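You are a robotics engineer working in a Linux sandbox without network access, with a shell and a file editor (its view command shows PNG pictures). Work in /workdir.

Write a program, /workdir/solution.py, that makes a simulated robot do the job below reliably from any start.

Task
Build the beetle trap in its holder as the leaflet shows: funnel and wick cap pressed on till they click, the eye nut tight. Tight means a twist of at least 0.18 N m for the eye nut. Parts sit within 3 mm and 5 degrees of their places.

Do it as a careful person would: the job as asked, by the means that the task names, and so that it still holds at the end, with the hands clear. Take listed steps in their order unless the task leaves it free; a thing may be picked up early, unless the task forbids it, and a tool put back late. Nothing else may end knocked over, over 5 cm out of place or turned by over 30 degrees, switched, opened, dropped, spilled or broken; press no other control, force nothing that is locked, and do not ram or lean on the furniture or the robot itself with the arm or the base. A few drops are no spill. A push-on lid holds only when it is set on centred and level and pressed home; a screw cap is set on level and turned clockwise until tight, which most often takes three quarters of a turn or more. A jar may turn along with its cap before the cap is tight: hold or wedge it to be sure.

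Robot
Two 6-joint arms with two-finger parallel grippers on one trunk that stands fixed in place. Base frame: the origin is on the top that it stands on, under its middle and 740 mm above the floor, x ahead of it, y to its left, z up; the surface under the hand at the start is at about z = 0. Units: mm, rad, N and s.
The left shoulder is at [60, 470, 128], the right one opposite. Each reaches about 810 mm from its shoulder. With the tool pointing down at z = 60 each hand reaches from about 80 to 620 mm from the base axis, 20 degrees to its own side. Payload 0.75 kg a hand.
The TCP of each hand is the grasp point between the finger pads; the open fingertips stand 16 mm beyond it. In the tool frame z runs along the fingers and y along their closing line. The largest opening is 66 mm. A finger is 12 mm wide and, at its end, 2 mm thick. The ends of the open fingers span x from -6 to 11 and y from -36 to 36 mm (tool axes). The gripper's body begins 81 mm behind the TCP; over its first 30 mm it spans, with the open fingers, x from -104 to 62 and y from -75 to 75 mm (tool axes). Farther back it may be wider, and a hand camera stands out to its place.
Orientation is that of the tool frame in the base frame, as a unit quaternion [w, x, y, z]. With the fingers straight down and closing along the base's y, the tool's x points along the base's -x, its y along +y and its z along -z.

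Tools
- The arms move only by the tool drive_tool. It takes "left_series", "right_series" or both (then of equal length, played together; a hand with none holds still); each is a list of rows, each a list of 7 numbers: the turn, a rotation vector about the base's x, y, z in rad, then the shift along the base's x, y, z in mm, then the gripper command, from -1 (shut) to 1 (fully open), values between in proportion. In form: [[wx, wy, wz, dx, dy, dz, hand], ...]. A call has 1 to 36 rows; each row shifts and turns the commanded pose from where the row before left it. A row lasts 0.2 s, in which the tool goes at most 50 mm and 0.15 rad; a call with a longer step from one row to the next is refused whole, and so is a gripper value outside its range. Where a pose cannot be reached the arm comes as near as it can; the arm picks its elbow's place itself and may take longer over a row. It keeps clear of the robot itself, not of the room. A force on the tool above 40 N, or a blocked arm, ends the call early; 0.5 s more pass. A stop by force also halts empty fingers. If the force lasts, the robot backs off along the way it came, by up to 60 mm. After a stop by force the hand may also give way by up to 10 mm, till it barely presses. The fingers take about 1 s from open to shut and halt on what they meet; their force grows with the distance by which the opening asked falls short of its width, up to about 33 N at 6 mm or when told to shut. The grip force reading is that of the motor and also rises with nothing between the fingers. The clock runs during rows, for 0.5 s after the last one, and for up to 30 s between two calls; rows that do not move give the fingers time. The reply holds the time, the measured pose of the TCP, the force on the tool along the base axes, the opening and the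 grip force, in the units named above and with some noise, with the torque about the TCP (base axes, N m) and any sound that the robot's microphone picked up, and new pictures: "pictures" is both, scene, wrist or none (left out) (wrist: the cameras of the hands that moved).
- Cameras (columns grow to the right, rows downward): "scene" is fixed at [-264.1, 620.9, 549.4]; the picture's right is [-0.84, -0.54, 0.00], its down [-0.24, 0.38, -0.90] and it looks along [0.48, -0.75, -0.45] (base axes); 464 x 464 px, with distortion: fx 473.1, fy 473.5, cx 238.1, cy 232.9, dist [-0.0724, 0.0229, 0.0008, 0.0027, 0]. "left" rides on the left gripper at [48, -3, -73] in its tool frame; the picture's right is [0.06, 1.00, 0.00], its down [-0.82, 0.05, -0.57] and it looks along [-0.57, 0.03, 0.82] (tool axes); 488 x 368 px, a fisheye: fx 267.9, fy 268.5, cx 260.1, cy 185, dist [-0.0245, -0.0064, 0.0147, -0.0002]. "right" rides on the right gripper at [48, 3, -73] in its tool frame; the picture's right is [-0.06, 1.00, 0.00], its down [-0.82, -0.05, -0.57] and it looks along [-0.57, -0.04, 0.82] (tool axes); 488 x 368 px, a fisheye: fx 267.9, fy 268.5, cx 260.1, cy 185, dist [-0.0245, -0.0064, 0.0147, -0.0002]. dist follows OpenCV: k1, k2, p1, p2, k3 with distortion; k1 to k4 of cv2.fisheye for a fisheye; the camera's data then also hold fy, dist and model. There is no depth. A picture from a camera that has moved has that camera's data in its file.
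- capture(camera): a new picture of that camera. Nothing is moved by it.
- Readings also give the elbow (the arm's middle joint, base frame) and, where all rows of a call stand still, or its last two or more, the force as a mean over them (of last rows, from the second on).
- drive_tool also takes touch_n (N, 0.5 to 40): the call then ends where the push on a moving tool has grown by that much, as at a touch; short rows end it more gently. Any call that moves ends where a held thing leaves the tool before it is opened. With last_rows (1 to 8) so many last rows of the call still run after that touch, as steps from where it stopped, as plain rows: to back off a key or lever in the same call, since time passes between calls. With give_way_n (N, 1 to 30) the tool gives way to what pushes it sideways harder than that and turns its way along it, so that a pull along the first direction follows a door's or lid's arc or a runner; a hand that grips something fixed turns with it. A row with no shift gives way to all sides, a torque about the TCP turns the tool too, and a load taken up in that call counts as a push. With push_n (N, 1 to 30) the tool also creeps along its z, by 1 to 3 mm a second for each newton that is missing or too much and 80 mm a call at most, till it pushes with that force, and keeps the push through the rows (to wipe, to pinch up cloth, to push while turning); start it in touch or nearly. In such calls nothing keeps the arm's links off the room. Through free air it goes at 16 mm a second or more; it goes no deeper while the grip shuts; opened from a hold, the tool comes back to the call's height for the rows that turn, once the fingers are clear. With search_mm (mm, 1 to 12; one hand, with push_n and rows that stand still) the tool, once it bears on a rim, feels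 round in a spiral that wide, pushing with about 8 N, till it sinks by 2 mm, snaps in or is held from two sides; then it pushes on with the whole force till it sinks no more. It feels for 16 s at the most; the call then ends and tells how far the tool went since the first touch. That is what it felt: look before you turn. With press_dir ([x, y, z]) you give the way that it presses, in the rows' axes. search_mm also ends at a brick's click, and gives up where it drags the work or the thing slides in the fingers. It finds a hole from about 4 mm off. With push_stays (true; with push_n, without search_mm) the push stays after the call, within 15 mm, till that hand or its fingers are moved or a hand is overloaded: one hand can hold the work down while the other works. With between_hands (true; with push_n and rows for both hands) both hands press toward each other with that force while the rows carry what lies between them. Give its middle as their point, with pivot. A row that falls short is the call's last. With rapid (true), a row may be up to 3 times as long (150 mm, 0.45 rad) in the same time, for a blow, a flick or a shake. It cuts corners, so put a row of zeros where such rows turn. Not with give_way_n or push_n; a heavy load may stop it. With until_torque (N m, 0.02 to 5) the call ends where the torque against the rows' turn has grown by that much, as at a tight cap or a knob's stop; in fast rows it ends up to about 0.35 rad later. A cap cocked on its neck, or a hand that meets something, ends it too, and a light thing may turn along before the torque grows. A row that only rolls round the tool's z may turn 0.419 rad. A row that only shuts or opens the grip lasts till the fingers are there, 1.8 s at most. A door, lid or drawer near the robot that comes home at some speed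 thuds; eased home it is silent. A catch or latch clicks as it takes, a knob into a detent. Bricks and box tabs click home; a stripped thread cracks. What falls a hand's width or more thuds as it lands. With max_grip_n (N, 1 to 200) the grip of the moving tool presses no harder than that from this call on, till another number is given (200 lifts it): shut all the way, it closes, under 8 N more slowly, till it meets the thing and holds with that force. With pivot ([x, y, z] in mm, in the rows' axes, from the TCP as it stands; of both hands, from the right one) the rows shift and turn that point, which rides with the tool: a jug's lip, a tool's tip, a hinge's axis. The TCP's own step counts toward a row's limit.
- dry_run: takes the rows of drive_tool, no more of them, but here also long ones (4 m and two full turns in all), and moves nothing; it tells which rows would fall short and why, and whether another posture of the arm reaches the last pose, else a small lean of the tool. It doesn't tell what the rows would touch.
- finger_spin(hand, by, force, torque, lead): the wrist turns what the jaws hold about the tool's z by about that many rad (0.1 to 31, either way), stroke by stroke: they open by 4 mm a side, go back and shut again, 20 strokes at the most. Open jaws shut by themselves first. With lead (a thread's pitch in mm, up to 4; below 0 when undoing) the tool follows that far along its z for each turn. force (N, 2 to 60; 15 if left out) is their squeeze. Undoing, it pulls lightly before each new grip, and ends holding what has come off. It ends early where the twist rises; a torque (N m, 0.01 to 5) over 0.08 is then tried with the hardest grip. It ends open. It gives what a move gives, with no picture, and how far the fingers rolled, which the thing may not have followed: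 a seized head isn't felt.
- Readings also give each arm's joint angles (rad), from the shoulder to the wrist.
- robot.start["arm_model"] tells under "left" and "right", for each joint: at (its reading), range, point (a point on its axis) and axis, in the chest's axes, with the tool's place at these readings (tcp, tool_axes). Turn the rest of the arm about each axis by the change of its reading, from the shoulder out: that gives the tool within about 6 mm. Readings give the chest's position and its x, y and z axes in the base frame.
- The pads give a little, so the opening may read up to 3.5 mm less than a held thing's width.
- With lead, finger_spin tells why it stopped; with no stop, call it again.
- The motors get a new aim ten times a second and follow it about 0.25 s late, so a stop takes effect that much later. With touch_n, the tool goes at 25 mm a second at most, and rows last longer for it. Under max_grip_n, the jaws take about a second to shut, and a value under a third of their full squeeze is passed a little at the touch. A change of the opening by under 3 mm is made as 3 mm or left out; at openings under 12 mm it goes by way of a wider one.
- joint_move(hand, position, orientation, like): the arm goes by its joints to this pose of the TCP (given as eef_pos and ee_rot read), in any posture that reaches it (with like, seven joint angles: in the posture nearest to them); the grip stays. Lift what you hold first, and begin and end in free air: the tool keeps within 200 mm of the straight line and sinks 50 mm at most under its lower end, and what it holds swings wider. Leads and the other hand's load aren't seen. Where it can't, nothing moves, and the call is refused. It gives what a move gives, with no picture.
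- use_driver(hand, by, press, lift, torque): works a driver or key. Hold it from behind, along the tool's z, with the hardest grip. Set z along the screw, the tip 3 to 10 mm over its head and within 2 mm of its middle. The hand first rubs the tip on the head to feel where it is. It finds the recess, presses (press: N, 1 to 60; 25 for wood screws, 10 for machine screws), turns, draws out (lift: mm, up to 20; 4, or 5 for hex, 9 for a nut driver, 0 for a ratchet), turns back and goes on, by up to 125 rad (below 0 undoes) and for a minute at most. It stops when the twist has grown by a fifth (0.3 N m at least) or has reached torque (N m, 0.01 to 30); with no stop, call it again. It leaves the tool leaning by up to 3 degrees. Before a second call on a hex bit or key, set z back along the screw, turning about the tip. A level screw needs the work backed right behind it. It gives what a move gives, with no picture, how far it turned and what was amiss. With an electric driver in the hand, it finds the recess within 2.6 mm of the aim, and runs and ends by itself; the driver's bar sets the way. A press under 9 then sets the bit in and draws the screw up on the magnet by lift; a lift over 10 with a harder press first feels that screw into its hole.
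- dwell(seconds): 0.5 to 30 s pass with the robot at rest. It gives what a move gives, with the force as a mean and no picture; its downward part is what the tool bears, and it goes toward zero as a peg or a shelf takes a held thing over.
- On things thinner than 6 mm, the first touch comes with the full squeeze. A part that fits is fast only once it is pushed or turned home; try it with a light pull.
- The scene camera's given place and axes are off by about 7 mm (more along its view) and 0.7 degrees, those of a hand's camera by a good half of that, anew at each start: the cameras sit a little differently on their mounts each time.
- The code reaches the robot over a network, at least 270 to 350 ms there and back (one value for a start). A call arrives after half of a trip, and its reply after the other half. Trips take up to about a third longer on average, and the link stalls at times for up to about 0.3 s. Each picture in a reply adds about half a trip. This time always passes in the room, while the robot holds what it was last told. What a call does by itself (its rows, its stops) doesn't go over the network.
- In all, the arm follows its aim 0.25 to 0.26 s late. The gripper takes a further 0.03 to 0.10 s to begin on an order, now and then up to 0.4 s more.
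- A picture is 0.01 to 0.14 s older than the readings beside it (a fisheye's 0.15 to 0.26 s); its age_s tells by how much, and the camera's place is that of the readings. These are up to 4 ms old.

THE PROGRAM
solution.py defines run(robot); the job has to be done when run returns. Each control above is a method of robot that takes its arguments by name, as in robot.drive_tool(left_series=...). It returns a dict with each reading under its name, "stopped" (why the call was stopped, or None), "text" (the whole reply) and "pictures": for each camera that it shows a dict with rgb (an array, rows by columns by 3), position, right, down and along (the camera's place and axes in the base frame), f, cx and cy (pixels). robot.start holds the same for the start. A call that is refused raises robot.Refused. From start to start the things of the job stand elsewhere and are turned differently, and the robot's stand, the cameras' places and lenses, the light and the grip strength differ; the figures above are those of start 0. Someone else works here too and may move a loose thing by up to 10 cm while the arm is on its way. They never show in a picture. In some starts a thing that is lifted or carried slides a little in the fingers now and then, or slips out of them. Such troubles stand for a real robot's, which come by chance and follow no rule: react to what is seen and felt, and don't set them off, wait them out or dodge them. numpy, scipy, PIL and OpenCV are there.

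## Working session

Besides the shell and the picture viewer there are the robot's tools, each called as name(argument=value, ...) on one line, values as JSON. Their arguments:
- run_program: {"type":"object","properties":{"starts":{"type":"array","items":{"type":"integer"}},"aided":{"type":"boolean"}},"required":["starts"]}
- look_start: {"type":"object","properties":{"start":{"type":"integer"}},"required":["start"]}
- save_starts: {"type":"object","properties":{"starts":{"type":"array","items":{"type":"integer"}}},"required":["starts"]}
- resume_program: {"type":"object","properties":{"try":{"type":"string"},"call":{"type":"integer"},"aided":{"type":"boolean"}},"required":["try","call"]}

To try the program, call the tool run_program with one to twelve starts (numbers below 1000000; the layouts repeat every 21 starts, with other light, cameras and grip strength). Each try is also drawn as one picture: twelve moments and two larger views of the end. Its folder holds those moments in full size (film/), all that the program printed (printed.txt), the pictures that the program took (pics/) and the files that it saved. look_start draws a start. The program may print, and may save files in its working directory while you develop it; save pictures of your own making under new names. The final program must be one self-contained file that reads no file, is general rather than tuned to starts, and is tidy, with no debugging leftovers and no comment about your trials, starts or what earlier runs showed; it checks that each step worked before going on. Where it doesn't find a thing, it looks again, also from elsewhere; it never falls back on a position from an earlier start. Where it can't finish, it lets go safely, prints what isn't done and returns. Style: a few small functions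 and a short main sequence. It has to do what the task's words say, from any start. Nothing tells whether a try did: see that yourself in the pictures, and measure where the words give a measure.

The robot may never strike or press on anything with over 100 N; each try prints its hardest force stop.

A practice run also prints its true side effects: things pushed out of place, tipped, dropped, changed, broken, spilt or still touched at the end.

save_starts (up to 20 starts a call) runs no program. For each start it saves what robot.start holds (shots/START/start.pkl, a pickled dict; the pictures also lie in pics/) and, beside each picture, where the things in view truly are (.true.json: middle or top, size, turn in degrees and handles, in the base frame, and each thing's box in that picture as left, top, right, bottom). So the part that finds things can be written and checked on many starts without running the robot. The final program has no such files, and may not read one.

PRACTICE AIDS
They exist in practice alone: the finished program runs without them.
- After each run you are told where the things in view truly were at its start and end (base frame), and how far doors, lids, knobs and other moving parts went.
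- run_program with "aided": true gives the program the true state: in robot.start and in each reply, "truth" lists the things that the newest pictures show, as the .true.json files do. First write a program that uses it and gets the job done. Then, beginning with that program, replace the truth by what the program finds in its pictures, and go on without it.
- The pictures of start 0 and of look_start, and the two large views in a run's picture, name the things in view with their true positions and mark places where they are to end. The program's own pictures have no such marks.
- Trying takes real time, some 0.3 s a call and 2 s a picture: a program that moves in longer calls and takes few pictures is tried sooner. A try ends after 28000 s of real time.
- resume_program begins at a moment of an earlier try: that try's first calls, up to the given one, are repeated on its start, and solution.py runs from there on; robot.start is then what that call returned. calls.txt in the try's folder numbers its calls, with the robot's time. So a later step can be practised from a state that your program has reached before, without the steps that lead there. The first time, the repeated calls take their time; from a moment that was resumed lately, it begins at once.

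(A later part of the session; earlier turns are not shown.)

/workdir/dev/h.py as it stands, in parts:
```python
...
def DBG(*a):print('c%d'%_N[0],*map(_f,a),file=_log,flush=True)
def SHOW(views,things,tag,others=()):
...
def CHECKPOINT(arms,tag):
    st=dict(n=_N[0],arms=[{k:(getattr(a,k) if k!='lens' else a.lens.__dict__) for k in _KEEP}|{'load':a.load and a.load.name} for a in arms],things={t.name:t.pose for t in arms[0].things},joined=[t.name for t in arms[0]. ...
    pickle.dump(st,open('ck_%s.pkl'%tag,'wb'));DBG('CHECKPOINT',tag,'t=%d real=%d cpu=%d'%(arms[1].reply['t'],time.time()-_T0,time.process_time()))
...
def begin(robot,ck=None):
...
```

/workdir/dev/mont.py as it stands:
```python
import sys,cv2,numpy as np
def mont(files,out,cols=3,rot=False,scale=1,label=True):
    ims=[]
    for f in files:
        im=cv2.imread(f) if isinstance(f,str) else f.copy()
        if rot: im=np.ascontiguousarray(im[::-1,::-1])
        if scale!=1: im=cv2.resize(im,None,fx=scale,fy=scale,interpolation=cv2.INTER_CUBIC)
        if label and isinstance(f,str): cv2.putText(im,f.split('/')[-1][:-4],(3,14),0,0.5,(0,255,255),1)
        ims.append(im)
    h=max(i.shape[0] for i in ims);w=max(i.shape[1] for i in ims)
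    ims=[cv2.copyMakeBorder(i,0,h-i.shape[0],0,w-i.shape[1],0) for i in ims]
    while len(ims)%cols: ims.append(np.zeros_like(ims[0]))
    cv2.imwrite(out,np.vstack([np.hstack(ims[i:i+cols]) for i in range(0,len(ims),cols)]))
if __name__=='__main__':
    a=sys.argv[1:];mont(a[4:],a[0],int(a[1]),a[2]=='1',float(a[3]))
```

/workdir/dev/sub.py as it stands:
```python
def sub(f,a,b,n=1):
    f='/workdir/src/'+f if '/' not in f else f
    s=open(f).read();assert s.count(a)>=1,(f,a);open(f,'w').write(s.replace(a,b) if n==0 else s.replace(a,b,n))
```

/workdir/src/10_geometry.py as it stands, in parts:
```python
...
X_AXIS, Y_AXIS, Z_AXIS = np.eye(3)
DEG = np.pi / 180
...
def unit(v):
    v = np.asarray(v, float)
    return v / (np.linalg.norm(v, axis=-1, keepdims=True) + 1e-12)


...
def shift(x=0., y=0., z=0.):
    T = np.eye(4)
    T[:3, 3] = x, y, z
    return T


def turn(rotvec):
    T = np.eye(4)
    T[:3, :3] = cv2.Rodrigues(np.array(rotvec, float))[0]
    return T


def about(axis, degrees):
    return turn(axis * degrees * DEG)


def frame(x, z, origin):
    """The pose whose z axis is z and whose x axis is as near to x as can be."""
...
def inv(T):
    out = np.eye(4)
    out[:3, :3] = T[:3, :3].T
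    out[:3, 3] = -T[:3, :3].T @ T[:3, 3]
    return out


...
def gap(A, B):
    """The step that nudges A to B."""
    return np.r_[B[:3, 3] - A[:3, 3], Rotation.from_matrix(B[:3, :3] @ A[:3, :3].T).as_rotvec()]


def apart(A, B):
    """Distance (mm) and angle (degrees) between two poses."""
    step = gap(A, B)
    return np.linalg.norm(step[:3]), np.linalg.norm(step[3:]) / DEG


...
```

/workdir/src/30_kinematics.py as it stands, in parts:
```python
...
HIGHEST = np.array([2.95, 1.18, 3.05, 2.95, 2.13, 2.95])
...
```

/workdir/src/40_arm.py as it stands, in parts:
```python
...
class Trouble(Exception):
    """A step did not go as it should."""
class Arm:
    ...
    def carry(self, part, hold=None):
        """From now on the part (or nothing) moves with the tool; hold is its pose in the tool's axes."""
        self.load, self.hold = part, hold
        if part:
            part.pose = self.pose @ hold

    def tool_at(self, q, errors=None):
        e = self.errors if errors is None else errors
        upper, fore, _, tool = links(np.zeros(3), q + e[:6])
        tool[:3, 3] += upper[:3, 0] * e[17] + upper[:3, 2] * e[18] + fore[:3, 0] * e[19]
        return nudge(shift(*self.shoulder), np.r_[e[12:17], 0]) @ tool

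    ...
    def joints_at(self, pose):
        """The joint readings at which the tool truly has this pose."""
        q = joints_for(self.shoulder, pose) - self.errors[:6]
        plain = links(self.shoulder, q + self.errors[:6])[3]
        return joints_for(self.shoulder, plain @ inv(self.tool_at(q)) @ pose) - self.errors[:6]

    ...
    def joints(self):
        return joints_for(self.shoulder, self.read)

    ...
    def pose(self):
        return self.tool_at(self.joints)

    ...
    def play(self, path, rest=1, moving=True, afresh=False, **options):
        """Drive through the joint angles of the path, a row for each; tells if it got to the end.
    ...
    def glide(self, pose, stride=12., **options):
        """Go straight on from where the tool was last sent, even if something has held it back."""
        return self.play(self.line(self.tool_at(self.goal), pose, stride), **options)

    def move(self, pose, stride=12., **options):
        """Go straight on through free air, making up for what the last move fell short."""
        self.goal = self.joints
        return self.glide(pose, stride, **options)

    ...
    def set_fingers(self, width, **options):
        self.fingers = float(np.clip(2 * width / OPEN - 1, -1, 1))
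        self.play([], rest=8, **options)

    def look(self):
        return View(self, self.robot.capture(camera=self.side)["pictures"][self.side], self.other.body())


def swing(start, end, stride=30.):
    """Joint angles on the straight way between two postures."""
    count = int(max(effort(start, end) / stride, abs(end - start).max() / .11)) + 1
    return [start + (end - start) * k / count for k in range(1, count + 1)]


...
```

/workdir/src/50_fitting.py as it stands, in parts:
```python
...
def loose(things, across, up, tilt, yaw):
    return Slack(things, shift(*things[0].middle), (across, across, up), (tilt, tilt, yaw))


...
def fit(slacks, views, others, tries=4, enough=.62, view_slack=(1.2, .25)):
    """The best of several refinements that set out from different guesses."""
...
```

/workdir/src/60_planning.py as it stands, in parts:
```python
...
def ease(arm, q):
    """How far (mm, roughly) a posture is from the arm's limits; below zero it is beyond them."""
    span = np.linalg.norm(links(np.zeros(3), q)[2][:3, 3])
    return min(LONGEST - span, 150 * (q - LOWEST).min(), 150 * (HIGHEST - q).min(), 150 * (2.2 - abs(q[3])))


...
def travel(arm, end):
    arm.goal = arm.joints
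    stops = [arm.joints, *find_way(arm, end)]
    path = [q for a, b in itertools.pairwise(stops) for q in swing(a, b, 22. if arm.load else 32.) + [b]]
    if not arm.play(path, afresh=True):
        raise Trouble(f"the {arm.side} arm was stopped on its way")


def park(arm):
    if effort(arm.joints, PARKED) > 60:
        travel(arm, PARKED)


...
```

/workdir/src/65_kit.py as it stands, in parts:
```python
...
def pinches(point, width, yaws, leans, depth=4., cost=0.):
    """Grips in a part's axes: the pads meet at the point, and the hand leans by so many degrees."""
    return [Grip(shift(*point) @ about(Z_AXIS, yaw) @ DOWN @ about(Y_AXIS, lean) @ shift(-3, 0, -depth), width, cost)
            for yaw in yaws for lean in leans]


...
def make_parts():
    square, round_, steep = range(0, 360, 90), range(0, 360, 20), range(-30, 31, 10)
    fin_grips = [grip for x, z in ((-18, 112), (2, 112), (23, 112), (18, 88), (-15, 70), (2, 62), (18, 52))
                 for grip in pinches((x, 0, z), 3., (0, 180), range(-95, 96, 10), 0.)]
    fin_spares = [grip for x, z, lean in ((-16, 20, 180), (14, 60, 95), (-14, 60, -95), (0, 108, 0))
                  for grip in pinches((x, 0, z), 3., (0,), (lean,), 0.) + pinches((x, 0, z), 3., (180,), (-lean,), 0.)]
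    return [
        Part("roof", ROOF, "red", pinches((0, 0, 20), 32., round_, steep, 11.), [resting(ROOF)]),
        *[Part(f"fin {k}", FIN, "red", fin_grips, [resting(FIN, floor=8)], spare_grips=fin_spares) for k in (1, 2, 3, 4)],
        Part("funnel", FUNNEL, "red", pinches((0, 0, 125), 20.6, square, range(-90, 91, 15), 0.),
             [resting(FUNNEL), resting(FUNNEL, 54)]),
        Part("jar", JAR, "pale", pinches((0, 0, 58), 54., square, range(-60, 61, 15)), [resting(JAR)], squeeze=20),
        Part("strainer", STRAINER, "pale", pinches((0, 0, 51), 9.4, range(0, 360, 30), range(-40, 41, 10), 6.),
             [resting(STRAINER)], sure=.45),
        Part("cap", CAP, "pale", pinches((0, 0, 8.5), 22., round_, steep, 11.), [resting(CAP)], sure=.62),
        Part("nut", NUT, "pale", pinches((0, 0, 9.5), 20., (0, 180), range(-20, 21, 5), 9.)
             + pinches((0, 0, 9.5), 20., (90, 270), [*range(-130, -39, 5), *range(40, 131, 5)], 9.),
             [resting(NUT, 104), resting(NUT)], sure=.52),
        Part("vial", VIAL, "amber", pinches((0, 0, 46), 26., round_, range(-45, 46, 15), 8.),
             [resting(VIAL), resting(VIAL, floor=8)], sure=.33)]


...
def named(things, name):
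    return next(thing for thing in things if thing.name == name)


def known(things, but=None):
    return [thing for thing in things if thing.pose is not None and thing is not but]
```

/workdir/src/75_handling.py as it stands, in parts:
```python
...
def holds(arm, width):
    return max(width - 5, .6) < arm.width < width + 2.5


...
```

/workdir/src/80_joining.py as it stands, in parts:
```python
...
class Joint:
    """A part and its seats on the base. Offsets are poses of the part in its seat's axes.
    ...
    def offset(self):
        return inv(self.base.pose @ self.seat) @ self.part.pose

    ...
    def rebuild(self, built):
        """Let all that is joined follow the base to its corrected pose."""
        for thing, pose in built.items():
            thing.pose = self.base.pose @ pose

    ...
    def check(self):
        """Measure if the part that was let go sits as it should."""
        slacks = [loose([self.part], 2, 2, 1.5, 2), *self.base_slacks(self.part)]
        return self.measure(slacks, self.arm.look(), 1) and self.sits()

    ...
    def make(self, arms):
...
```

```bash
cd /workdir && cat src/80_joining.py src/82_nut.py src/90_main.py dev/h.py dev/r11.py
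```

```text
# ---------------------------------------------------------------- joining parts

class Joint:
    """A part and its seats on the base. Offsets are poses of the part in its seat's axes.

    entry: the height at which the two first meet; mouth: where that is on the base; clicks: it has a catch.
    """
    MISSES = [(0, 0, 0), (0, 0, 0), (1, 1, 2), (-1, -1, -2), (1, -1, -3), (-1, 1, 3)]

    def __init__(self, part, base, seats, entry, mouth, clicks=False):
        self.part, self.base, self.seats, self.entry, self.mouth, self.clicks = part, base, seats, entry, mouth, clicks
        self.arm, self.seat = None, seats[0]

    @property
    def way(self):
        return [shift(z=self.entry + 13), shift(z=self.entry / 2), shift()]

    @property
    def offset(self):
        return inv(self.base.pose @ self.seat) @ self.part.pose

    @property
    def trap(self):
        return [thing for thing in self.arm.things if thing.joined]

    def built(self):
        return {thing: inv(self.base.pose) @ thing.pose for thing in self.trap}

    def rebuild(self, built):
        """Let all that is joined follow the base to its corrected pose."""
        for thing, pose in built.items():
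            thing.pose = self.base.pose @ pose

    def tool_at(self, offset):
        return self.base.pose @ self.seat @ offset @ inv(self.arm.hold)

    def sits(self, within=2.5):
        lean = np.linalg.norm(gap(shift(), self.offset)[3:5 if self.part.round else 6]) / DEG
        return np.linalg.norm(carry(self.offset, self.part.shape.middle) - self.part.shape.middle) < within and lean < 4

    def base_slacks(self, *riders):
        """The fins hide the funnel's post, so they stand in for it."""
        fins = [thing for thing in self.trap if thing.shape is FIN and self.base.shape is FUNNEL]
        return [loose([self.base, *fins, *riders], 1.5, 1, .7, 1),
                *[Slack([fin], fin.pose, (1, .3, .3), (.3, .5, .5)) for fin in fins]]

    def swept(self):
        """The part and the arm that holds it, at the places that they are yet to pass."""
        tools = [self.tool_at(offset) for offset in self.way]
        tools += [tools[-1] @ shift(z=-back) for back in (30, 65)]
        return [*[Thing("part", self.part.shape, pose=tool @ self.arm.hold) for tool in tools[:-2]],
                *[link for tool in tools for link in self.arm.body(self.arm.joints_at(tool))]]

    def measure(self, slacks, own, count):
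        """Fit part and base to the own hand's picture and to some from the other hand."""
        arm, others = self.arm, known(self.arm.things) + self.arm.body()
        built, before = self.built(), self.offset
        target, avoid = carry(self.base.pose @ self.seat, self.mouth), self.swept() if arm.load else ()
        views = [own, *observe(arm.other, target, slacks, others, count, [own], avoid)]
        support = fit(slacks, views, others)
        DBG("measure", self.part.name, *support.values(), gap(before, self.offset), "now", gap(shift(), self.offset))
        SHOW(views, things_in(slacks), "measure", others)
        self.rebuild(built)
        return min(support[self.part], support[self.base]) > .3

    def sight(self, count):
        """Measure how the held part lies to the base."""
        arm, part, own = self.arm, self.part, self.arm.look()
        slacks = [Slack([part], arm.pose, (3, .5, 3), (.5, 3, 2 if part.round else .5)),
                  *self.base_slacks(), Slack([part, own], arm.pose, 2, .5)]
        if not self.measure(slacks, own, count):
            raise Trouble(f"the {part.name} does not show as it should in the hand")
        arm.carry(part, inv(arm.pose) @ part.pose)

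    def check(self):
        """Measure if the part that was let go sits as it should."""
        slacks = [loose([self.part], 2, 2, 1.5, 2), *self.base_slacks(self.part)]
        return self.measure(slacks, self.arm.look(), 1) and self.sits()

    def follow(self, offsets, stride=3.):
        """Go through these offsets, as long as nothing holds the part up."""
        for offset in offsets:
            self.arm.move(self.tool_at(offset), stride)
            DBG("follow", offset[:3, 3], gap(offset, self.offset))
            if offset[2, 3] < min(self.offset[2, 3] - 4.5, self.entry):
                self.arm.relax()
                return False
        return True

    def lower(self, x, y, yaw):
        miss = shift(x, y) @ about(Z_AXIS, yaw)
        heights = [self.entry + 9, self.entry + 6, self.entry + 3, max(self.entry - 7, 2)]
        return (self.follow([shift(z=height) @ miss for height in heights])
                and (self.entry < 15 or self.follow([shift(z=5)], 6.)))

    def press(self):
        """Press the part home, if need be till it clicks; tells if it got there."""
        arm, down = self.arm, -self.base.pose[:3, 2]
        for force in (10, 21, 28, 34) if self.clicks else (4,):
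            free = arm.push(self.tool_at(shift()), force * down, self.part.pose[:3, 3])
            height = self.offset[2, 3]
            DBG("press", force, gap(shift(), self.offset), arm.reply[arm.side + "_wrist_force"])
            if arm.clicked or not free or height > 5:
                break
        arm.relax()
        DBG("relaxed", gap(shift(), self.offset), arm.reply[arm.side + "_wrist_force"])
        return arm.clicked if self.clicks else height < 2

    def back_off(self):
        for offset in self.way[-2::-1]:
            if offset[2, 3] > self.offset[2, 3]:
                self.arm.move(self.tool_at(offset), 8.)

    def bring(self, arms):
        ways = [[self.base.pose @ seat @ offset for offset in self.way] for seat in self.seats]
        move = fetch(arms, self.part, ways)
        self.arm, self.seat = move.arm, inv(self.base.pose) @ move.way[-1]
        travel(self.arm, self.arm.joints_at(self.tool_at(shift(z=10) @ self.way[0])))

    def insert(self):
        self.arm.clicked = False
        for miss in self.MISSES:
            self.arm.move(self.tool_at(self.way[0]), 6.)
            self.sight(2)
            if self.lower(*miss) and self.press():
                return
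            self.sight(1)
            if self.sits(2) and not self.clicks:
                return
            self.back_off()
        raise Trouble(f"the {self.part.name} does not go in")

    def make(self, arms):
        self.bring(arms)
        self.insert()
        let_go(self.arm)
        self.arm.move(self.arm.pose @ shift(z=-35))
        if not self.check():
            raise Trouble(f"the {self.part.name} does not sit as it should")
        self.part.pose, self.part.joined = self.base.pose @ self.seat, True


class FinJoint(Joint):
    """A fin goes into the post's groove with its lower corner first, and then down into the rim's fork."""

    @staticmethod
    def tipped(x, y, z):
        return shift(x - 33, y, z) @ about(Y_AXIS, 2.5) @ shift(33)

    @property
    def way(self):
        return [self.tipped(15, 0, 40), shift(1, 0, 25), shift()]

    def lower(self, x, y, yaw):
        self.follow([self.tipped(out, y, 38) for out in (11.5, 9.5, 7.5)])
        zigzag = [(5, 0, 37), (4, 1.2, 35), (3, -1.2, 33), (2, 1.8, 31), (1.5, -1.8, 29), (1.5, 0, 27)]
        self.arm.play([self.arm.joints_at(self.tool_at(self.tipped(*step))) for step in np.repeat(zigzag, 2, 0)])
        swung = shift(-33) @ about(Z_AXIS, yaw) @ shift(33)
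        return self.follow([shift(.5, 0, 18) @ swung, shift(z=13) @ swung, shift(z=9.5) @ swung, shift(z=1) @ swung])


class RoofJoint(Joint):
    """The roof's square hole takes the stud first; the stud then shows in it, and tells where the post is."""

    def find_stud(self):
        view, roof = self.arm.look(), Thing("roof", ROOF, "red", self.part.pose)
        refine([loose([roof], 1, 1, 1, 1)], [view], self.arm.body(), (4, 3, 2, 2), (.01, .01))
        tip = carry(roof.pose @ inv(self.part.pose) @ self.base.pose, (0, 0, 198))
        away = unit((tip - view.pose[:3, 3]) * [1, 1, 0])
        rim = np.array([carry(about(Z_AXIS, angle), away) for angle in range(-105, 106, 15)])
        steps = np.mgrid[-4:4.1:.2, -4:4.1:.2, 0:1].reshape(3, -1).T
        inner, outer = (sample(view.likeness("red"), view.pixels(tip + steps[:, None] + rim * radius)).mean(1)
                        for radius in (2.5, 3.5))
        DBG("stud", steps[(outer - inner).argmax()], (outer - inner).max(), gap(shift(), self.offset))
        SHOW([view], [roof], "stud")
        if (outer - inner).max() > .6:
            for thing in self.trap:
                thing.pose = shift(*steps[(outer - inner).argmax()]) @ thing.pose

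    def lower(self, x, y, yaw):
        if not self.follow([shift(x, y, height) for height in (39, 36, 33, 23)]):
            return False
        for twist in (0, 0, 2, -2, 4, -4):
            self.follow([shift(z=height) @ about(Z_AXIS, twist) for height in (19, 15)])
            self.find_stud()
            if self.follow([shift(z=height) @ about(Z_AXIS, twist) for height in (14.5, 5)]):
                return True
        return False


class NutJoint(Joint):
    """The nut is set on the stud from the side, and then turned from above, half a turn at a time."""
    THREAD, TORQUE, WIDE = 3.5, .3, 52.

    def sits(self, within=2.5):
        return np.linalg.norm(self.offset[:2, 3]) < within + 1 and self.offset[2, 3] < within

    def stand(self, height=0.):
        """A posture with a finger on either side of the eye, leaning no more than the reach demands."""
        point = carry(self.base.pose @ self.seat, (0, 0, 14 + np.clip(self.offset[2, 3], -self.THREAD, 0) + height))
        out = unit((point - self.arm.shoulder) * [1, 1, 0])
        for lean in np.arange(0, .6, .01):
            tools = [frame(way * self.part.pose[:3, 0], lean * out - Z_AXIS, point) @ shift(z=-9) for way in (1, -1)]
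            q = min((self.arm.joints_at(tool) for tool in tools), key=lambda q: abs(q[5] + 1.3))
            if ease(self.arm, q) > 3:
                return q
        raise Trouble("the nut is out of reach from above")

    def find_eye(self):
        """Measure from the own hand how the nut is turned, and how far it has come down."""
        view, built = self.arm.look(), self.built()
        self.part.pose = self.base.pose @ self.seat @ frame(self.offset[:3, 0], Z_AXIS, (0, 0, self.height))
        slacks = [loose([self.part], .2, .7, .3, 8), loose([self.base, self.part], 1.5, 1, .5, 1)]
        support = fit(slacks, [view], known(self.arm.things))
        DBG("eye", *support.values(), gap(shift(), self.offset))
        SHOW([view], [self.part, self.base], "eye")
        self.rebuild(built)
        self.height = np.clip(self.offset[2, 3], -self.THREAD, 0)
        if min(support.values()) < .3:
            raise Trouble("the nut does not show on the stud")

    def stroke(self):
        """Grip the nut and turn it; returns by how many degrees, and whether the twist ended that."""
        arm = self.arm
        arm.move(arm.tool_at(self.stand()))
        arm.set_fingers(0., max_grip_n=200)
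        DBG("grip", arm.width, gap(arm.tool_at(self.stand()), arm.pose), arm.reply[arm.side + "_torque"][2], arm.reply[arm.side + "_wrist_force"])
        if not holds(arm, 20.):
            raise Trouble("the hand missed the nut")
        start, at = arm.joints[5], arm.pose
        rolls = np.arange(.02, min(np.pi, HIGHEST[5] - .1 - start), .09)
        free = arm.play([arm.goal + np.eye(6)[5] * roll for roll in rolls], until_torque=self.TORQUE)
        turned = arm.joints[5] - start
        DBG("stroke", turned / DEG, free, arm.pose[:3, 3] - at[:3, 3], arm.reply[arm.side + "_torque"][2], arm.reply[arm.side + "_wrist_force"], arm.width)
        self.part.pose, self.height = self.part.pose @ turn([0, 0, -turned]), self.height - turned / 2 / np.pi
        arm.set_fingers(self.WIDE)
        return turned / DEG, "torque" in (arm.reply["stopped"] or "") or not free

    def tighten(self, arms):
        self.arm = arm = min(arms, key=lambda a: np.linalg.norm(a.shoulder - self.part.middle))
        self.height = np.clip(self.offset[2, 3], -self.THREAD, 0)
        park(arm.other)
        arm.set_fingers(self.WIDE)
        travel(arm, self.stand(60))
        for height in (45, 25, 10):
            arm.move(arm.tool_at(self.stand(height)))
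        stops = 0
        for _ in range(20):
            self.find_eye()
            turned, stopped = self.stroke()
            stops = stopped * (stops * (turned < 25) + 1)
            if stops == 2:
                break
            arm.play(swing(arm.goal, self.stand(4)))
        for height in (10, 30, 60):
            arm.move(arm.tool_at(self.stand(height)))
        return stops == 2


# ---------------------------------------------------------------- the job

def set_up(robot):
    things = [*fixtures(), *make_parts(), Thing("holder", HOLDER, "brown"), Thing("rack", RACK, "brown"),
              Thing("leaflet", LEAFLET, "pale")]
    arms = left, right = Arm(robot, "left", things), Arm(robot, "right", things)
    left.other, right.other = right, left
    return arms, things


import pickle,os,time,re,traceback
np.set_printoptions(precision=1,suppress=True,linewidth=200)
_T0=time.time();_N=[0,0];_log=open('dbg.txt','a')
def _f(a):
    if isinstance(a,np.ndarray) and a.shape==(6,):return '['+' '.join('%.1f'%x for x in a*[1,1,1,57.3,57.3,57.3])+']'
    if isinstance(a,(np.ndarray,list,tuple)) and np.ndim(a)==1 and not any(isinstance(x,str) for x in a):return '['+' '.join('%.1f'%x for x in a)+']'
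    if isinstance(a,(float,np.floating)):return '%.2f'%a
    return str(a)
def DBG(*a):print('c%d'%_N[0],*map(_f,a),file=_log,flush=True)
def SHOW(views,things,tag,others=()):
    _N[1]+=1;ims=[]
    for v in views:
        home=v.pose;v.pose=getattr(v,'fitted',home)
        uv=[seen_edges(v,t,[*things,*others,*v.hands])[1] for t in things]
        al=uv[0] if len(uv[0]) else v.pixels(things[0].middle)[None]
        c=(al.max(0)+al.min(0))/2;h=np.clip((al.max(0)-al.min(0)).max()*.6+25,70,190);size=480
        s=size/(2*h)*(-1 if v.pose[2,1]>0 else 1);M=np.array([[s,0,size/2-s*c[0]],[0,s,size/2-s*c[1]]])
        im=cv2.warpAffine(np.ascontiguousarray(v.rgb[...,::-1]),M,(size,size),flags=cv2.INTER_CUBIC);im=(255*(im/255.)**.75).astype(np.uint8)
        for u,col in zip(uv,itertools.cycle([(255,255,0),(0,255,0),(0,255,255)])):
            for p in (u@M[:,:2].T+M[:,2]):cv2.circle(im,tuple(int(x*8) for x in p),5,col,-1,cv2.LINE_AA,3)
        cv2.putText(im,'%d c%d %s %s'%(_N[1],_N[0],tag,v.arm.side),(3,14),0,.5,(0,255,255),1);ims.append(im);v.pose=home
    if ims:cv2.imwrite('show_%03d_%s.jpg'%(_N[1],tag),np.hstack(ims),[cv2.IMWRITE_JPEG_QUALITY,90])
    pickle.dump(dict(views=[dict(side=v.arm.side,rgb=v.rgb,pose=v.pose,joints=v.joints,hands=[(t.name,t.pose) for t in v.hands]) for v in views],
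      things=[(t.name,t.pose) for t in things],others=[(t.name,t.pose) for t in others],arms={v.arm.side:(v.arm.errors,v.arm.wood) for v in views}),open('show_%03d.pkl'%_N[1],'wb'))
class Counted:
    def __init__(s,robot):s.r=robot;s.start=robot.start;s.Refused=robot.Refused
    def __getattr__(s,name):
        def call(**k):
            r=getattr(s.r,name)(**k);_N[0]+=1
            if r.get('stopped'):DBG('STOPPED',r['stopped'])
            m=re.search(r'(?im)^.*(sound|heard|click|thud).*$',r.get('text') or '')
            if m:DBG('SOUND',m.group(0)[:200])
            return r
        return call
_KEEP=('errors','heading','wood','fingers','hold','goal','aim','mount','lens','read','width')
def CHECKPOINT(arms,tag):
    st=dict(n=_N[0],arms=[{k:(getattr(a,k) if k!='lens' else a.lens.__dict__) for k in _KEEP}|{'load':a.load and a.load.name} for a in arms],things={t.name:t.pose for t in arms[0].things},joined=[t.name for t in arms[0].things if t.joined])
    pickle.dump(st,open('ck_%s.pkl'%tag,'wb'));DBG('CHECKPOINT',tag,'t=%d real=%d cpu=%d'%(arms[1].reply['t'],time.time()-_T0,time.process_time()))
def START():return int(re.search(r'start(\d+)',os.getcwd()).group(1))
def begin(robot,ck=None):
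    robot=Counted(robot);s=START()
    if ck:
        live=robot.start;robot.start=pickle.load(open('/workdir/data/s0/start.pkl','rb'))
    arms,things=set_up(robot)
    if ck:
        st=pickle.load(open('/workdir/runs/'+ck,'rb'));_N[0]=st['n']
        for t in things:t.pose=st['things'].get(t.name);t.joined=t.name in st.get('joined',())
        for a,d in zip(arms,st['arms']):
            for k in _KEEP:
                if k!='lens' and k in d:setattr(a,k,d[k])
            if 'aim' not in d:
                a.aim=q=a.goal+a.lead(a.goal);T=links(a.shoulder,q)[3]
                a.note(robot.joint_move(hand=a.side,position=T[:3,3].tolist(),orientation=np.roll(Rotation.from_matrix(T[:3,:3]).as_quat(),1).tolist(),like=[q[0],q[1],0,q[2],q[3],q[4],q[5]]))
            a.load=d['load'] and named(things,d['load'])
    else:
        st=pickle.load(open(f'/workdir/data/world{s}.pkl','rb'))
        for t in things:t.pose=st['things'].get(t.name)
        for a,e,w in zip(arms,st['errors'],st['wood']):a.errors,a.wood=e,w
        for a in arms:a.move(shift(z=max(0.,290-a.pose[2,3]))@a.pose)
    return arms,things
_play=Arm.play;_J=open('joints.txt','a')
def _logged(s,path,*a,**k):
    g0,h0,q0=s.goal,s.heading,s.joints;ok=_play(s,path,*a,**k)
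    if len(path):print(_N[0],int(s.side=='right'),int(ok),len(path),int(s.load is not None),*np.round(np.r_[q0,g0,h0,s.goal,s.heading,s.joints],5),file=_J,flush=True)
    return ok
Arm.play=_logged
def run(robot):
    arms,things=begin(robot,'023_start2/ck_roof.pkl');N=lambda n:named(things,n)
    try:
        N('roof').pose=N('roof').pose@shift(z=-1.5);nut=N('nut')
        j=NutJoint(nut,N('roof'),[shift(z=27.5)@about(Z_AXIS,y) for y in range(0,360,30)],10,(0,0,10))
        j.make(arms);nut.joined=False;CHECKPOINT(arms,'set')
        DBG(j.tighten(arms));j.check();CHECKPOINT(arms,'nut');arm=j.arm
        park(arm.other)
        for height in (45, 25, 10):arm.move(arm.tool_at(j.stand(height)))
        j.find_eye();arm.move(arm.tool_at(j.stand()));arm.set_fingers(0);q0=arm.joints[5];g0=arm.goal[5]
        for k in range(16):
            arm.play([arm.goal+np.eye(6)[5]*(.02 if k<10 else .06)],rest=3);DBG('probe',(arm.goal[5]-g0)/DEG,(arm.joints[5]-q0)/DEG,arm.reply['right_torque'][2],arm.width)
        arm.set_fingers(52);j.find_eye()
    except Exception:DBG(traceback.format_exc())
```

```bash
cd /workdir && ls runs | tail -20 && cat runs/028_start2/dbg.txt | cut -c1-200 && tail -25 runs/028_start2/calls.txt | cut -c1-220
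```

```text
014_start16
014_start17
014_start18
014_start19
014_start20
015_start0
016_start0
016_start2
017_start2
018_start2
019_start2
020_start2
021_start2
022_start2
023_start2
024_start2
025_start2
026_start2
027_start2
028_start2
c330 moves nut ('right', 65)
c335 recheck nut 0.68 [1.8 0.6 -0.4 -0.2 -0.2 -5.4]
c339 take [0.2 0.1 0.0 0.4 -0.2 -0.2]
c340 grip nut 18.40 20.00 32.80
c349 measure nut 0.57 0.75 [-0.5 -1.2 -0.3 -0.8 0.8 -0.5] now [-0.0 -0.8 22.3 -0.7 0.8 -0.5]
c350 follow [0.0 0.0 19.0] [0.5 -0.4 0.4 -0.5 0.5 0.0]
c351 follow [0.0 0.0 16.0] [0.8 0.3 -0.1 -0.2 -0.0 0.4]
c352 follow [0.0 0.0 13.0] [0.3 0.6 0.0 0.5 -0.3 0.1]
c353 follow [0.0 0.0 3.0] [-0.8 0.3 -0.3 0.2 -0.3 -0.4]
c354 press 4 [-0.8 0.1 0.5 -0.1 0.0 -0.2] [-0.1 1.6 9.7]
c355 relaxed [-0.6 -0.1 0.5 -0.3 0.0 -0.2] [0.9 2.3 6.1]
c361 measure nut 0.60 0.80 [0.7 -0.1 1.2 -0.2 -0.1 1.5] now [-0.3 -0.3 0.9 -0.4 -0.2 1.1]
c361 CHECKPOINT set t=1073 real=114 cpu=18
c368 eye 0.55 0.80 [0.0 -0.1 -0.1 -0.1 0.1 -0.8]
c370 grip 17.60 [0.1 -1.2 -0.3 -0.1 -0.1 -0.0] 0.02 [3.0 4.7 -0.5]
c371 stroke 176.49 True [-0.5 0.1 -0.2] 0.06 [-1.3 -1.8 -2.3] 17.60
c374 eye 0.62 0.79 [-0.0 0.1 -1.0 -0.1 -0.1 -176.0]
c376 grip 17.60 [0.0 0.7 -3.8 -0.5 0.3 0.1] 0.00 [0.3 -0.7 2.3]
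c377 stroke 175.90 True [0.8 -0.2 -0.2] 0.03 [-2.5 -2.9 -0.3] 17.60
c380 eye 0.57 0.79 [0.2 0.1 -2.2 -0.3 -0.0 9.0]
c382 grip 17.80 [0.3 0.0 0.1 -0.2 0.1 0.3] -0.05 [8.7 11.7 6.9]
c383 stroke 176.47 True [0.5 -0.7 -0.3] 0.10 [3.0 2.8 1.1] 17.60
c386 eye 0.63 0.79 [0.1 -0.1 -2.4 0.0 -0.2 -166.9]
c388 grip 17.60 [0.4 0.2 -5.4 -0.8 0.3 0.3] 0.02 [0.2 1.3 4.0]
c389 stroke 176.20 True [1.5 0.7 -0.5] 0.01 [2.4 3.2 7.6] 17.60
c392 eye 0.47 0.81 [0.0 0.1 -3.0 -0.1 -0.0 18.3]
c394 grip 17.60 [-0.7 -0.7 -0.5 -0.1 -0.1 0.6] 0.06 [3.1 2.1 -0.2]
c395 stroke 176.15 True [0.5 0.4 -0.5] 0.06 [3.1 2.9 0.2] 17.60
c398 eye 0.60 0.80 [0.1 0.0 -3.1 -0.0 -0.1 -156.2]
c400 grip 17.60 [-0.2 0.7 -6.2 -0.7 0.6 0.3] 0.01 [-0.6 2.5 3.2]
c401 stroke 175.96 True [2.0 0.9 -0.5] 0.01 [3.1 2.5 7.7] 17.60
c404 eye 0.49 0.82 [0.3 0.3 -3.9 -0.3 -0.1 28.2]
c406 grip 17.60 [-0.7 -0.9 -1.3 -0.1 -0.1 0.3] 0.01 [-0.8 -1.8 -1.4]
c407 stroke 176.09 True [1.0 -0.1 0.0] 0.03 [4.2 4.5 0.1] 17.60
c410 eye 0.63 0.78 [0.1 0.0 -3.8 -0.0 -0.1 -147.7]
c412 grip 17.60 [0.9 2.0 -4.2 -0.2 0.3 0.1] 0.03 [3.9 3.8 10.9]
c413 stroke 175.66 True [1.4 -1.8 -0.2] 0.07 [3.2 2.4 11.4] 17.60
c416 eye 0.47 0.80 [-0.2 0.2 -4.2 0.0 0.0 37.5]
c418 grip 18.40 [0.1 -1.4 -0.1 -0.2 -0.2 0.1] -0.01 [0.2 -1.7 -0.7]
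c419 STOPPED stopped in row 24 (right hand): the torque grew by the amount asked; the commanded pose is now the measured one
c419 stroke 115.09 False [-3.8 1.6 0.2] -0.03 [-2.4 -4.0 0.3] 16.80
c422 eye 0.26 0.78 [0.5 0.5 -3.3 0.9 0.1 -68.6]
c422 Traceback (most recent call last):
  File "solution.py", line 1693, in run
    DBG(j.tighten(arms));j.check();CHECKPOINT(arms,'nut');arm=j.arm
        ~~~~~~~~~^^^^^^
  File "solution.py", line 1600, in tighten
    self.find_eye()
    ~~~~~~~~~~~~~^^
  File "solution.py", line 1571, in find_eye
    raise Trouble("the nut does not show on the stud")
<run_path>.Trouble: the nut does not show on the stud

398 1217.3 s capture
399 1219.3 s drive_tool
400 1222.3 s drive_tool
401 1230.5 s drive_tool
402 1233.3 s drive_tool
403 1240.2 s drive_tool
404 1240.6 s capture
405 1242.4 s drive_tool
406 1245.5 s drive_tool
407 1253.6 s drive_tool
408 1256.6 s drive_tool
409 1263.5 s drive_tool
410 1263.8 s capture
411 1265.6 s drive_tool
412 1268.7 s drive_tool
413 1276.8 s drive_tool
414 1279.7 s drive_tool
415 1286.6 s drive_tool
416 1286.9 s capture
417 1288.7 s drive_tool
418 1291.8 s drive_tool
419 1300.3 s drive_tool
420 1303.2 s drive_tool
421 1310.1 s drive_tool
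422 1310.4 s capture
```

```bash
cd /workdir && ls; ls dev data start0 start0/pics; cat dev/lib.py dev/sh.py dev/sub.py dev/build.sh
```

```text
__pycache__
data
dev
m.png
m0.png
m1.png
m2.png
o1.txt
o2.txt
pics
runs
shots
solution.py
src
start0
t.py
tab.py
data:
cal0.pkl
cal1.pkl
cal10.pkl
cal11.pkl
cal12.pkl
cal13.pkl
cal14.pkl
cal15.pkl
cal16.pkl
cal17.pkl
cal18.pkl
cal19.pkl
cal2.pkl
cal20.pkl
cal3.pkl
cal4.pkl
cal5.pkl
cal6.pkl
cal7.pkl
cal8.pkl
cal9.pkl
calib0.pkl
calib1.pkl
calib10.pkl
calib11.pkl
calib12.pkl
calib13.pkl
calib14.pkl
calib15.pkl
calib16.pkl
calib17.pkl
calib18.pkl
calib19.pkl
calib2.pkl
calib20.pkl
calib3.pkl
calib4.pkl
calib5.pkl
calib6.pkl
calib7.pkl
calib8.pkl
calib9.pkl
colours.pkl
found0.pkl
found1.pkl
found10.pkl
found11.pkl
found12.pkl
found13.pkl
found14.pkl
found15.pkl
found16.pkl
found17.pkl
found18.pkl
found19.pkl
found2.pkl
found20.pkl
found3.pkl
found4.pkl
found5.pkl
found6.pkl
found7.pkl
found8.pkl
found9.pkl
s0
s1
s10
s11
s12
s13
s14
s15
s16
s17
s18
s19
s2
s20
s3
s4
s5
s6
s7
s8
s9
world0.pkl
world1.pkl
world10.pkl
world11.pkl
world12.pkl
world13.pkl
world14.pkl
world15.pkl
world16.pkl
world17.pkl
world18.pkl
world19.pkl
world2.pkl
world20.pkl
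world3.pkl
world4.pkl
world5.pkl
world6.pkl
world7.pkl
world8.pkl
world9.pkl

dev:
ba.py
base0.py
build.sh
c1.py
crop.py
fitk.py
h.py
j1.py
k1.py
k2.py
lf.py
lib.py
logm.py
m1.py
m2.py
m3.py
m4.py
m5.py
m6.py
m7.py
meas.py
mkcal.py
mkworld.py
mont.py
p1.py
p2.py
p3.py
p4.py
p5.py
p6.py
pick_survey.py
r1.py
r10.py
r11.py
r2.py
r3.py
r4.py
r5.py
r6.py
r7.py
r8.py
r9.py
rect.py
s1.py
sfm.py
sh.py
sub.py
t1.py
t2.py
t3.py
t4.py
t5.py
t6.py
t7.py
t8.py
vm.py
x1.py
x2.py
x3.py
x4.py
x5.py
xbase.py

start0:
pics

start0/pics:
000_left.json
000_left.png
000_right.json
000_right.png
000_scene.json
000_scene.png
"""offline loading of the sources and of recorded runs"""
import pickle,sys,time,glob,os
sys.path.insert(0,'/workdir/dev')
from mont import mont
for f in sorted(glob.glob('/workdir/src/*.py')):exec(compile(open(f).read(),f,'exec'))
np.set_printoptions(precision=2,suppress=True,linewidth=170)
DBG=SHOW=CHECKPOINT=lambda *a:None
class FakeRobot:
    def __init__(s,start):s.start=start
def load_survey(s,fresh=False):
    L=pickle.load(open(f'/workdir/data/s{s}/log.pkl','rb'));r=FakeRobot(pickle.load(open(f'/workdir/data/s{s}/start.pkl','rb')))
    things=[];arms=[Arm(r,'left',things),Arm(r,'right',things)];arms[0].other,arms[1].other=arms[::-1];views=[View(arms[l['side']=='right'],l['reply']['pictures'][l['side']]) for l in L]
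    f=f'/workdir/data/calib{s}.pkl'
    if fresh or not os.path.exists(f):
        calibrate(arms,views);pickle.dump(([a.errors for a in arms],[v.pose for v in views]),open(f,'wb'))
    else:
        E,P=pickle.load(open(f,'rb'))
        for a,e in zip(arms,E):a.errors=e;learn_looks(a,[v for v in views if v.arm is a])
        for v,p in zip(views,P):v.pose=p
    truth={}
    for l in L:
        for t in l['reply'].get('truth',[]):truth[(t['name'],tuple(t['centre']) if t['name']=='trap fin' else 0)]=t
    return arms,views,list(truth.values())
SHAPES={'catch jar':JAR,'drain strainer':STRAINER,'trap fin':FIN,'trap roof':ROOF,'lure vial':VIAL,'trap funnel':FUNNEL,'eye nut':NUT,'wick cap':CAP}
def overlay(v,things,size=400,half=None,others=(),label='',draw=True):
    uv=[seen_edges(v,t,[*things,*others,*v.hands])[1] for t in things];al=np.vstack(uv)
    if not len(al):al=v.pixels(things[0].middle)[None]
    if half==0:al=uv[0] if len(uv[0]) else al
    c=(al.max(0)+al.min(0))/2;h=half or (al.max(0)-al.min(0)).max()*.55+6
    s=size/(2*h)*(-1 if v.pose[2,1]>0 else 1);M=np.array([[s,0,size/2-s*c[0]],[0,s,size/2-s*c[1]]])
    im=cv2.warpAffine(np.ascontiguousarray(v.rgb[...,::-1]),M,(size,size),flags=cv2.INTER_CUBIC);im=(255*(im/255.)**.75).astype(np.uint8)
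    for u,col in zip(uv,itertools.cycle([(255,255,0),(0,255,0),(0,255,255),(255,128,128)])):
        for p in (u@M[:,:2].T+M[:,2])[:9999*draw]:cv2.circle(im,tuple(int(x*8) for x in p),6,col,-1,cv2.LINE_AA,3)
    cv2.putText(im,str(label),(3,14),0,.45,(0,255,255),1);return im
def true_pose(t):
    n=t['name'];c=t['centre'];T=shift(*c)@about(Z_AXIS,t['yaw'])
    if n=='eye nut':return T@about(X_AXIS,t['tilt'])@shift(0,0,-25.5)
    if t['tilt']>2:return None
    return T@shift(0,0,-t['size'][2]/2)
def load_world(s):
    r=FakeRobot(pickle.load(open(f'/workdir/data/s{s}/start.pkl','rb')));arms,things=set_up(r);st=pickle.load(open(f'/workdir/data/world{s}.pkl','rb'))
    for t in things:t.pose=st['things'].get(t.name)
    for a,e,w in zip(arms,st['errors'],st['wood']):a.errors,a.wood=e,w
    return arms,things
def load_show(run,n):
    """things (all, with poses), arms and views of a recorded SHOW"""
    d=pickle.load(open(f'/workdir/runs/{run}/show_{n:03d}.pkl','rb'))
    r=FakeRobot(pickle.load(open('/workdir/data/s0/start.pkl','rb')));arms,things=set_up(r)
    body={'upper arm':UPPER_LINK,'forearm':FORE_LINK,'palm':PALM}
    def hands(l):
        out=[];k=0
        for name,pose in l:
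            if name=='finger':out.append(Thing(name,FINGERS[k%2],pose=pose));k+=1
            elif name in body:out.append(Thing(name,body[name],pose=pose))
        return out
    for name,pose in d['others']+d['things']:
        for t in things:
            if t.name==name:t.pose=pose
    for a in arms:
        if a.side in d['arms']:a.errors,a.wood=d['arms'][a.side]
    views=[];own=hands(d['others'])
    for v in d['views']:
        a=arms[v['side']=='right'];a.width=v.get('width',66 if views or not own else np.linalg.norm(own[-1].pose[:3,3]-own[-2].pose[:3,3]))
        pic=dict(r.start['pictures'][a.side],rgb=v['rgb']);V=View(a,pic,hands(v['hands']));V.pose=v['pose'];V.joints=v['joints'];views.append(V)
    return arms,things,views,own
def build_to(things,last):
    """nominal poses of the trap up to and including the named part"""
    N=lambda k:named(things,k);H=N('holder').pose;H=min((H@Q for Q in QUARTERS),key=lambda T:-T[0,0]);F=H@shift(z=74.5);R=F@about(Z_AXIS,-90)@shift(z=160.5)
    for n,p in [('jar',H@shift(z=8)),('strainer',H@shift(z=11)),('funnel',F),*[(f'fin {k+1}',F@QUARTERS[k]@shift(39,0,42.5)) for k in range(4)],('roof',R),('nut',R@shift(z=24)),('vial',R@shift(30,-30,-29)),('cap',R@shift(30,-30,21))]:
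        N(n).pose=p;N(n).joined=True
        if n==last:break
    return N
import sys,glob,cv2,numpy as np
# sh.py RUN n1 n2 ... [cN columns] [sN tile size] : stack show pictures
run=sys.argv[1];ims=[];cols=4;size=400
for a in sys.argv[2:]:
    if a.startswith('c'):cols=int(a[1:]);continue
    if a.startswith('s'):size=int(a[1:]);continue
    if '_' in a:run=a;continue
    f=glob.glob(f'/workdir/runs/{run}/show_{int(a):03d}_*.jpg')
    if not f:print('no',a);continue
    im=cv2.imread(f[0]);ims+=[im[:,k:k+480] for k in range(0,im.shape[1],480)]
while len(ims)%cols:ims.append(0*ims[0])
ims=[cv2.resize(i,(size,size),interpolation=cv2.INTER_AREA) for i in ims]
cv2.imwrite('/workdir/m.png',np.vstack([np.hstack(ims[i:i+cols]) for i in range(0,len(ims),cols)]))
def sub(f,a,b,n=1):
    f='/workdir/src/'+f if '/' not in f else f
    s=open(f).read();assert s.count(a)>=1,(f,a);open(f,'w').write(s.replace(a,b) if n==0 else s.replace(a,b,n))
#!/bin/bash
cd /workdir; cat src/*.py dev/h.py "$1" > solution.py; python -m py_compile solution.py
```

```bash
cd /workdir && cat > src/82_nut.py <<'EOF'


class NutJoint(Joint):
    """The nut is set on the stud from the side, and then turned from above, half a turn at a time."""
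    THREAD, TORQUE, WIDE = 3.5, .3, 52.

    def sits(self, within=2.5):
        return np.linalg.norm(self.offset[:2, 3]) < within + 1 and self.offset[2, 3] < within

    def stand(self, height=0.):
        """A posture with a finger on either side of the eye, leaning no more than the reach demands."""
        point = carry(self.base.pose @ self.seat, (0, 0, 12 + height))
        out = unit((point - self.arm.shoulder) * [1, 1, 0])
        for lean in np.arange(0, .6, .01):
            tools = [frame(way * self.part.pose[:3, 0], lean * out - Z_AXIS, point) @ shift(z=-9) for way in (1, -1)]
            q = min((self.arm.joints_at(tool) for tool in tools), key=lambda q: abs(q[5] + 1.3))
            if ease(self.arm, q) > 3:
                return q
        raise Trouble("the nut is out of reach from above")

    def find_eye(self):
        """Measure from the own hand how the nut is turned, and how far it has come down."""
        view, built = self.arm.look(), self.built()
        height = np.clip(self.offset[2, 3], -self.THREAD, 0)
        self.part.pose = self.base.pose @ self.seat @ frame(self.offset[:3, 0], Z_AXIS, (0, 0, height))
        slacks = [loose([self.part], .2, .7, .3, 18), loose([self.base, self.part], 1.5, 1, .5, 1)]
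        support = fit(slacks, [view], known(self.arm.things), tries=8, enough=.45)
        DBG("eye", *support.values(), gap(shift(), self.offset))
        SHOW([view], [self.part, self.base], "eye")
        self.rebuild(built)
        if min(support.values()) < .25:
            raise Trouble("the nut does not show on the stud")

    def twist(self, angle, stride):
        """Roll the hand clockwise; tells if the twist ended that."""
        arm, start = self.arm, self.arm.joints[5]
        rolls = np.arange(stride / 2, min(angle, HIGHEST[5] - .05 - start), stride)
        arm.play([arm.goal + np.eye(6)[5] * roll for roll in rolls], until_torque=self.TORQUE)
        turned = arm.joints[5] - start
        DBG("twist", turned / DEG, gap(arm.tool_at(self.stand()), arm.pose)[:3], arm.reply[arm.side + "_torque"][2], arm.reply[arm.side + "_wrist_force"], arm.width)
        self.part.pose = self.part.pose @ turn([0, 0, -turned]) @ shift(z=-turned / 2 / np.pi)
        return "torque" in (arm.reply["stopped"] or "")

    def stroke(self):
        """Grip the nut and turn it; tells if it is tight, which takes two stops by the twist."""
        arm = self.arm
        self.find_eye()
        if apart(arm.pose, arm.tool_at(self.stand()))[0] > 3.5:
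            arm.move(arm.tool_at(self.stand()))
        arm.play(swing(arm.goal, np.r_[arm.goal[:5], self.stand()[5]]))
        arm.set_fingers(0., max_grip_n=200)
        DBG("grip", arm.width, gap(arm.tool_at(self.stand()), arm.pose), arm.reply[arm.side + "_torque"][2], arm.reply[arm.side + "_wrist_force"])
        if not holds(arm, 20.):
            raise Trouble("the hand missed the nut")
        tight = self.twist(np.pi, .09) and self.twist(.5, .02)
        CHECKPOINT([arm.other, arm], "stroke")
        arm.set_fingers(self.WIDE)
        if not tight:
            arm.play(swing(arm.goal, np.r_[arm.goal[:5], self.stand()[5]]))
        return tight

    def tighten(self, arms):
        self.arm = arm = min(arms, key=lambda a: np.linalg.norm(a.shoulder - self.part.middle))
        park(arm.other)
        arm.set_fingers(self.WIDE)
        travel(arm, self.stand(60))
        for height in (45, 25, 10):
            arm.move(arm.tool_at(self.stand(height)))
        tight = any(self.stroke() for _ in range(16))
        self.find_eye()
        arm.glide(arm.pose @ shift(z=-6))
        for height in (30, 60):
            arm.move(arm.tool_at(self.stand(height)))
        return tight
EOF
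python - <<'EOF'
exec(open('/workdir/dev/sub.py').read())
sub('65_kit.py','pinches((0, 0, 46), 26., round_, range(-45, 46, 15), 8.)','pinches((0, 0, 46), 26., round_, range(-45, 46, 15), 12.5)')
EOF
cat > dev/r12.py <<'EOF'
def run(robot):
    arms,things=begin(robot,'028_start2/ck_set.pkl');N=lambda n:named(things,n)
    try:
        nut=N('nut');nut.joined=False
        j=NutJoint(nut,N('roof'),[inv(N('roof').pose)@nut.pose],10,(0,0,10))
        DBG(j.tighten(arms));DBG(j.check());nut.joined=True;CHECKPOINT(arms,'nut')
        j=Joint(N('vial'),N('roof'),[shift(30,-30,-29)@about(Z_AXIS,y) for y in range(0,360,30)],41,(0,0,41))
        j.make(arms);CHECKPOINT(arms,'vial')
        j=Joint(N('cap'),N('vial'),[shift(z=50)@about(Z_AXIS,y) for y in range(0,360,30)],10,(0,0,10),True)
        j.make(arms);CHECKPOINT(arms,'cap')
    except Exception:DBG(traceback.format_exc())
EOF
dev/build.sh dev/r12.py; cat dev/p5.py | head -30; ls pics | head -30
```

```text
exec(open('/workdir/dev/lib.py').read())
for s in eval(sys.argv[1]):
    arms,things=load_world(s);N=build_to(things,'roof');nut=N('nut')
    if nut.pose is None:print(s,'no nut');continue
    S=N('roof').pose@shift(z=24)
    ways=[[S@about(Z_AXIS,y)@o for o in (shift(z=27),shift(z=10),shift(z=10)@about(Z_AXIS,-25),shift(z=9)@about(Z_AXIS,-50))] for y in range(0,360,15)]
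    t=time.time();P=Planner(arms,nut);m=P.best(nut.pose,ways)
    print(s,nut.pose[:3,3].round(),round(tilt_of(nut.pose)),len(nut.grips),m and (m.arm.side,round(slant(nut.pose@m.grip.pose)),round(slant(m.way[-1]@m.grip.pose)),round(P.room(m.arm,m.grip,m.way),1),round(P.room(m.arm,m.grip,down_to(nut.pose)),1)),round(time.time()-t,1))
```

resume_program(try="028_start2", call=361)

```text
start 2: the program ran to its end; ended at 1541 s after 132 calls; force stops 0; side effects: none; picture: runs/029_start2/film.png
truly, at the start (base frame, mm): catch jar middle [174.0, -129.0, 38.0], turned 69.0 degrees; drain strainer middle [359.0, 244.0, 29.0], turned -9.0 degrees; trap fin middle [331.0, 122.0, 70.0], turned 2.0 degrees; trap fin middle [332.0, 77.0, 70.0], turned 2.0 degrees; trap fin middle [334.0, 32.0, 70.0], turned 2.0 degrees; trap fin middle [335.0, -13.0, 70.0], turned 2.0 degrees; trap roof middle [304.0, -524.0, 12.0], turned -41.0 degrees; lure vial middle [105.0, -19.0, 30.0], turned -98.0 degrees; trap funnel middle [290.0, -310.0, 99.0], turned -90.0 degrees; eye nut middle [467.0, -287.0, 8.0], turned 43.0 degrees; wick cap middle [163.0, -321.0, 10.0], turned 110.0 degrees
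truly, at the end (base frame, mm): catch jar middle [290.0, -140.0, 46.0], turned -91.0 degrees; trap fin middle [291.0, -100.0, 179.0], turned 89.0 degrees; trap fin middle [250.0, -139.0, 179.0], turned 179.0 degrees; trap roof middle [290.0, -140.0, 247.0], turned -91.0 degrees; lure vial middle [259.0, -170.0, 237.0], turned -131.0 degrees; trap funnel middle [290.0, -140.0, 174.0], turned 89.0 degrees; eye nut middle [290.0, -140.0, 284.0], turned 74.0 degrees; wick cap middle [259.0, -170.0, 267.0], turned 45.0 degrees; fin rack middle [309.0, 54.0, 22.0], turned -88.0 degrees; trap leaflet middle [563.0, -16.0, 133.0], turned -80.0 degrees
```

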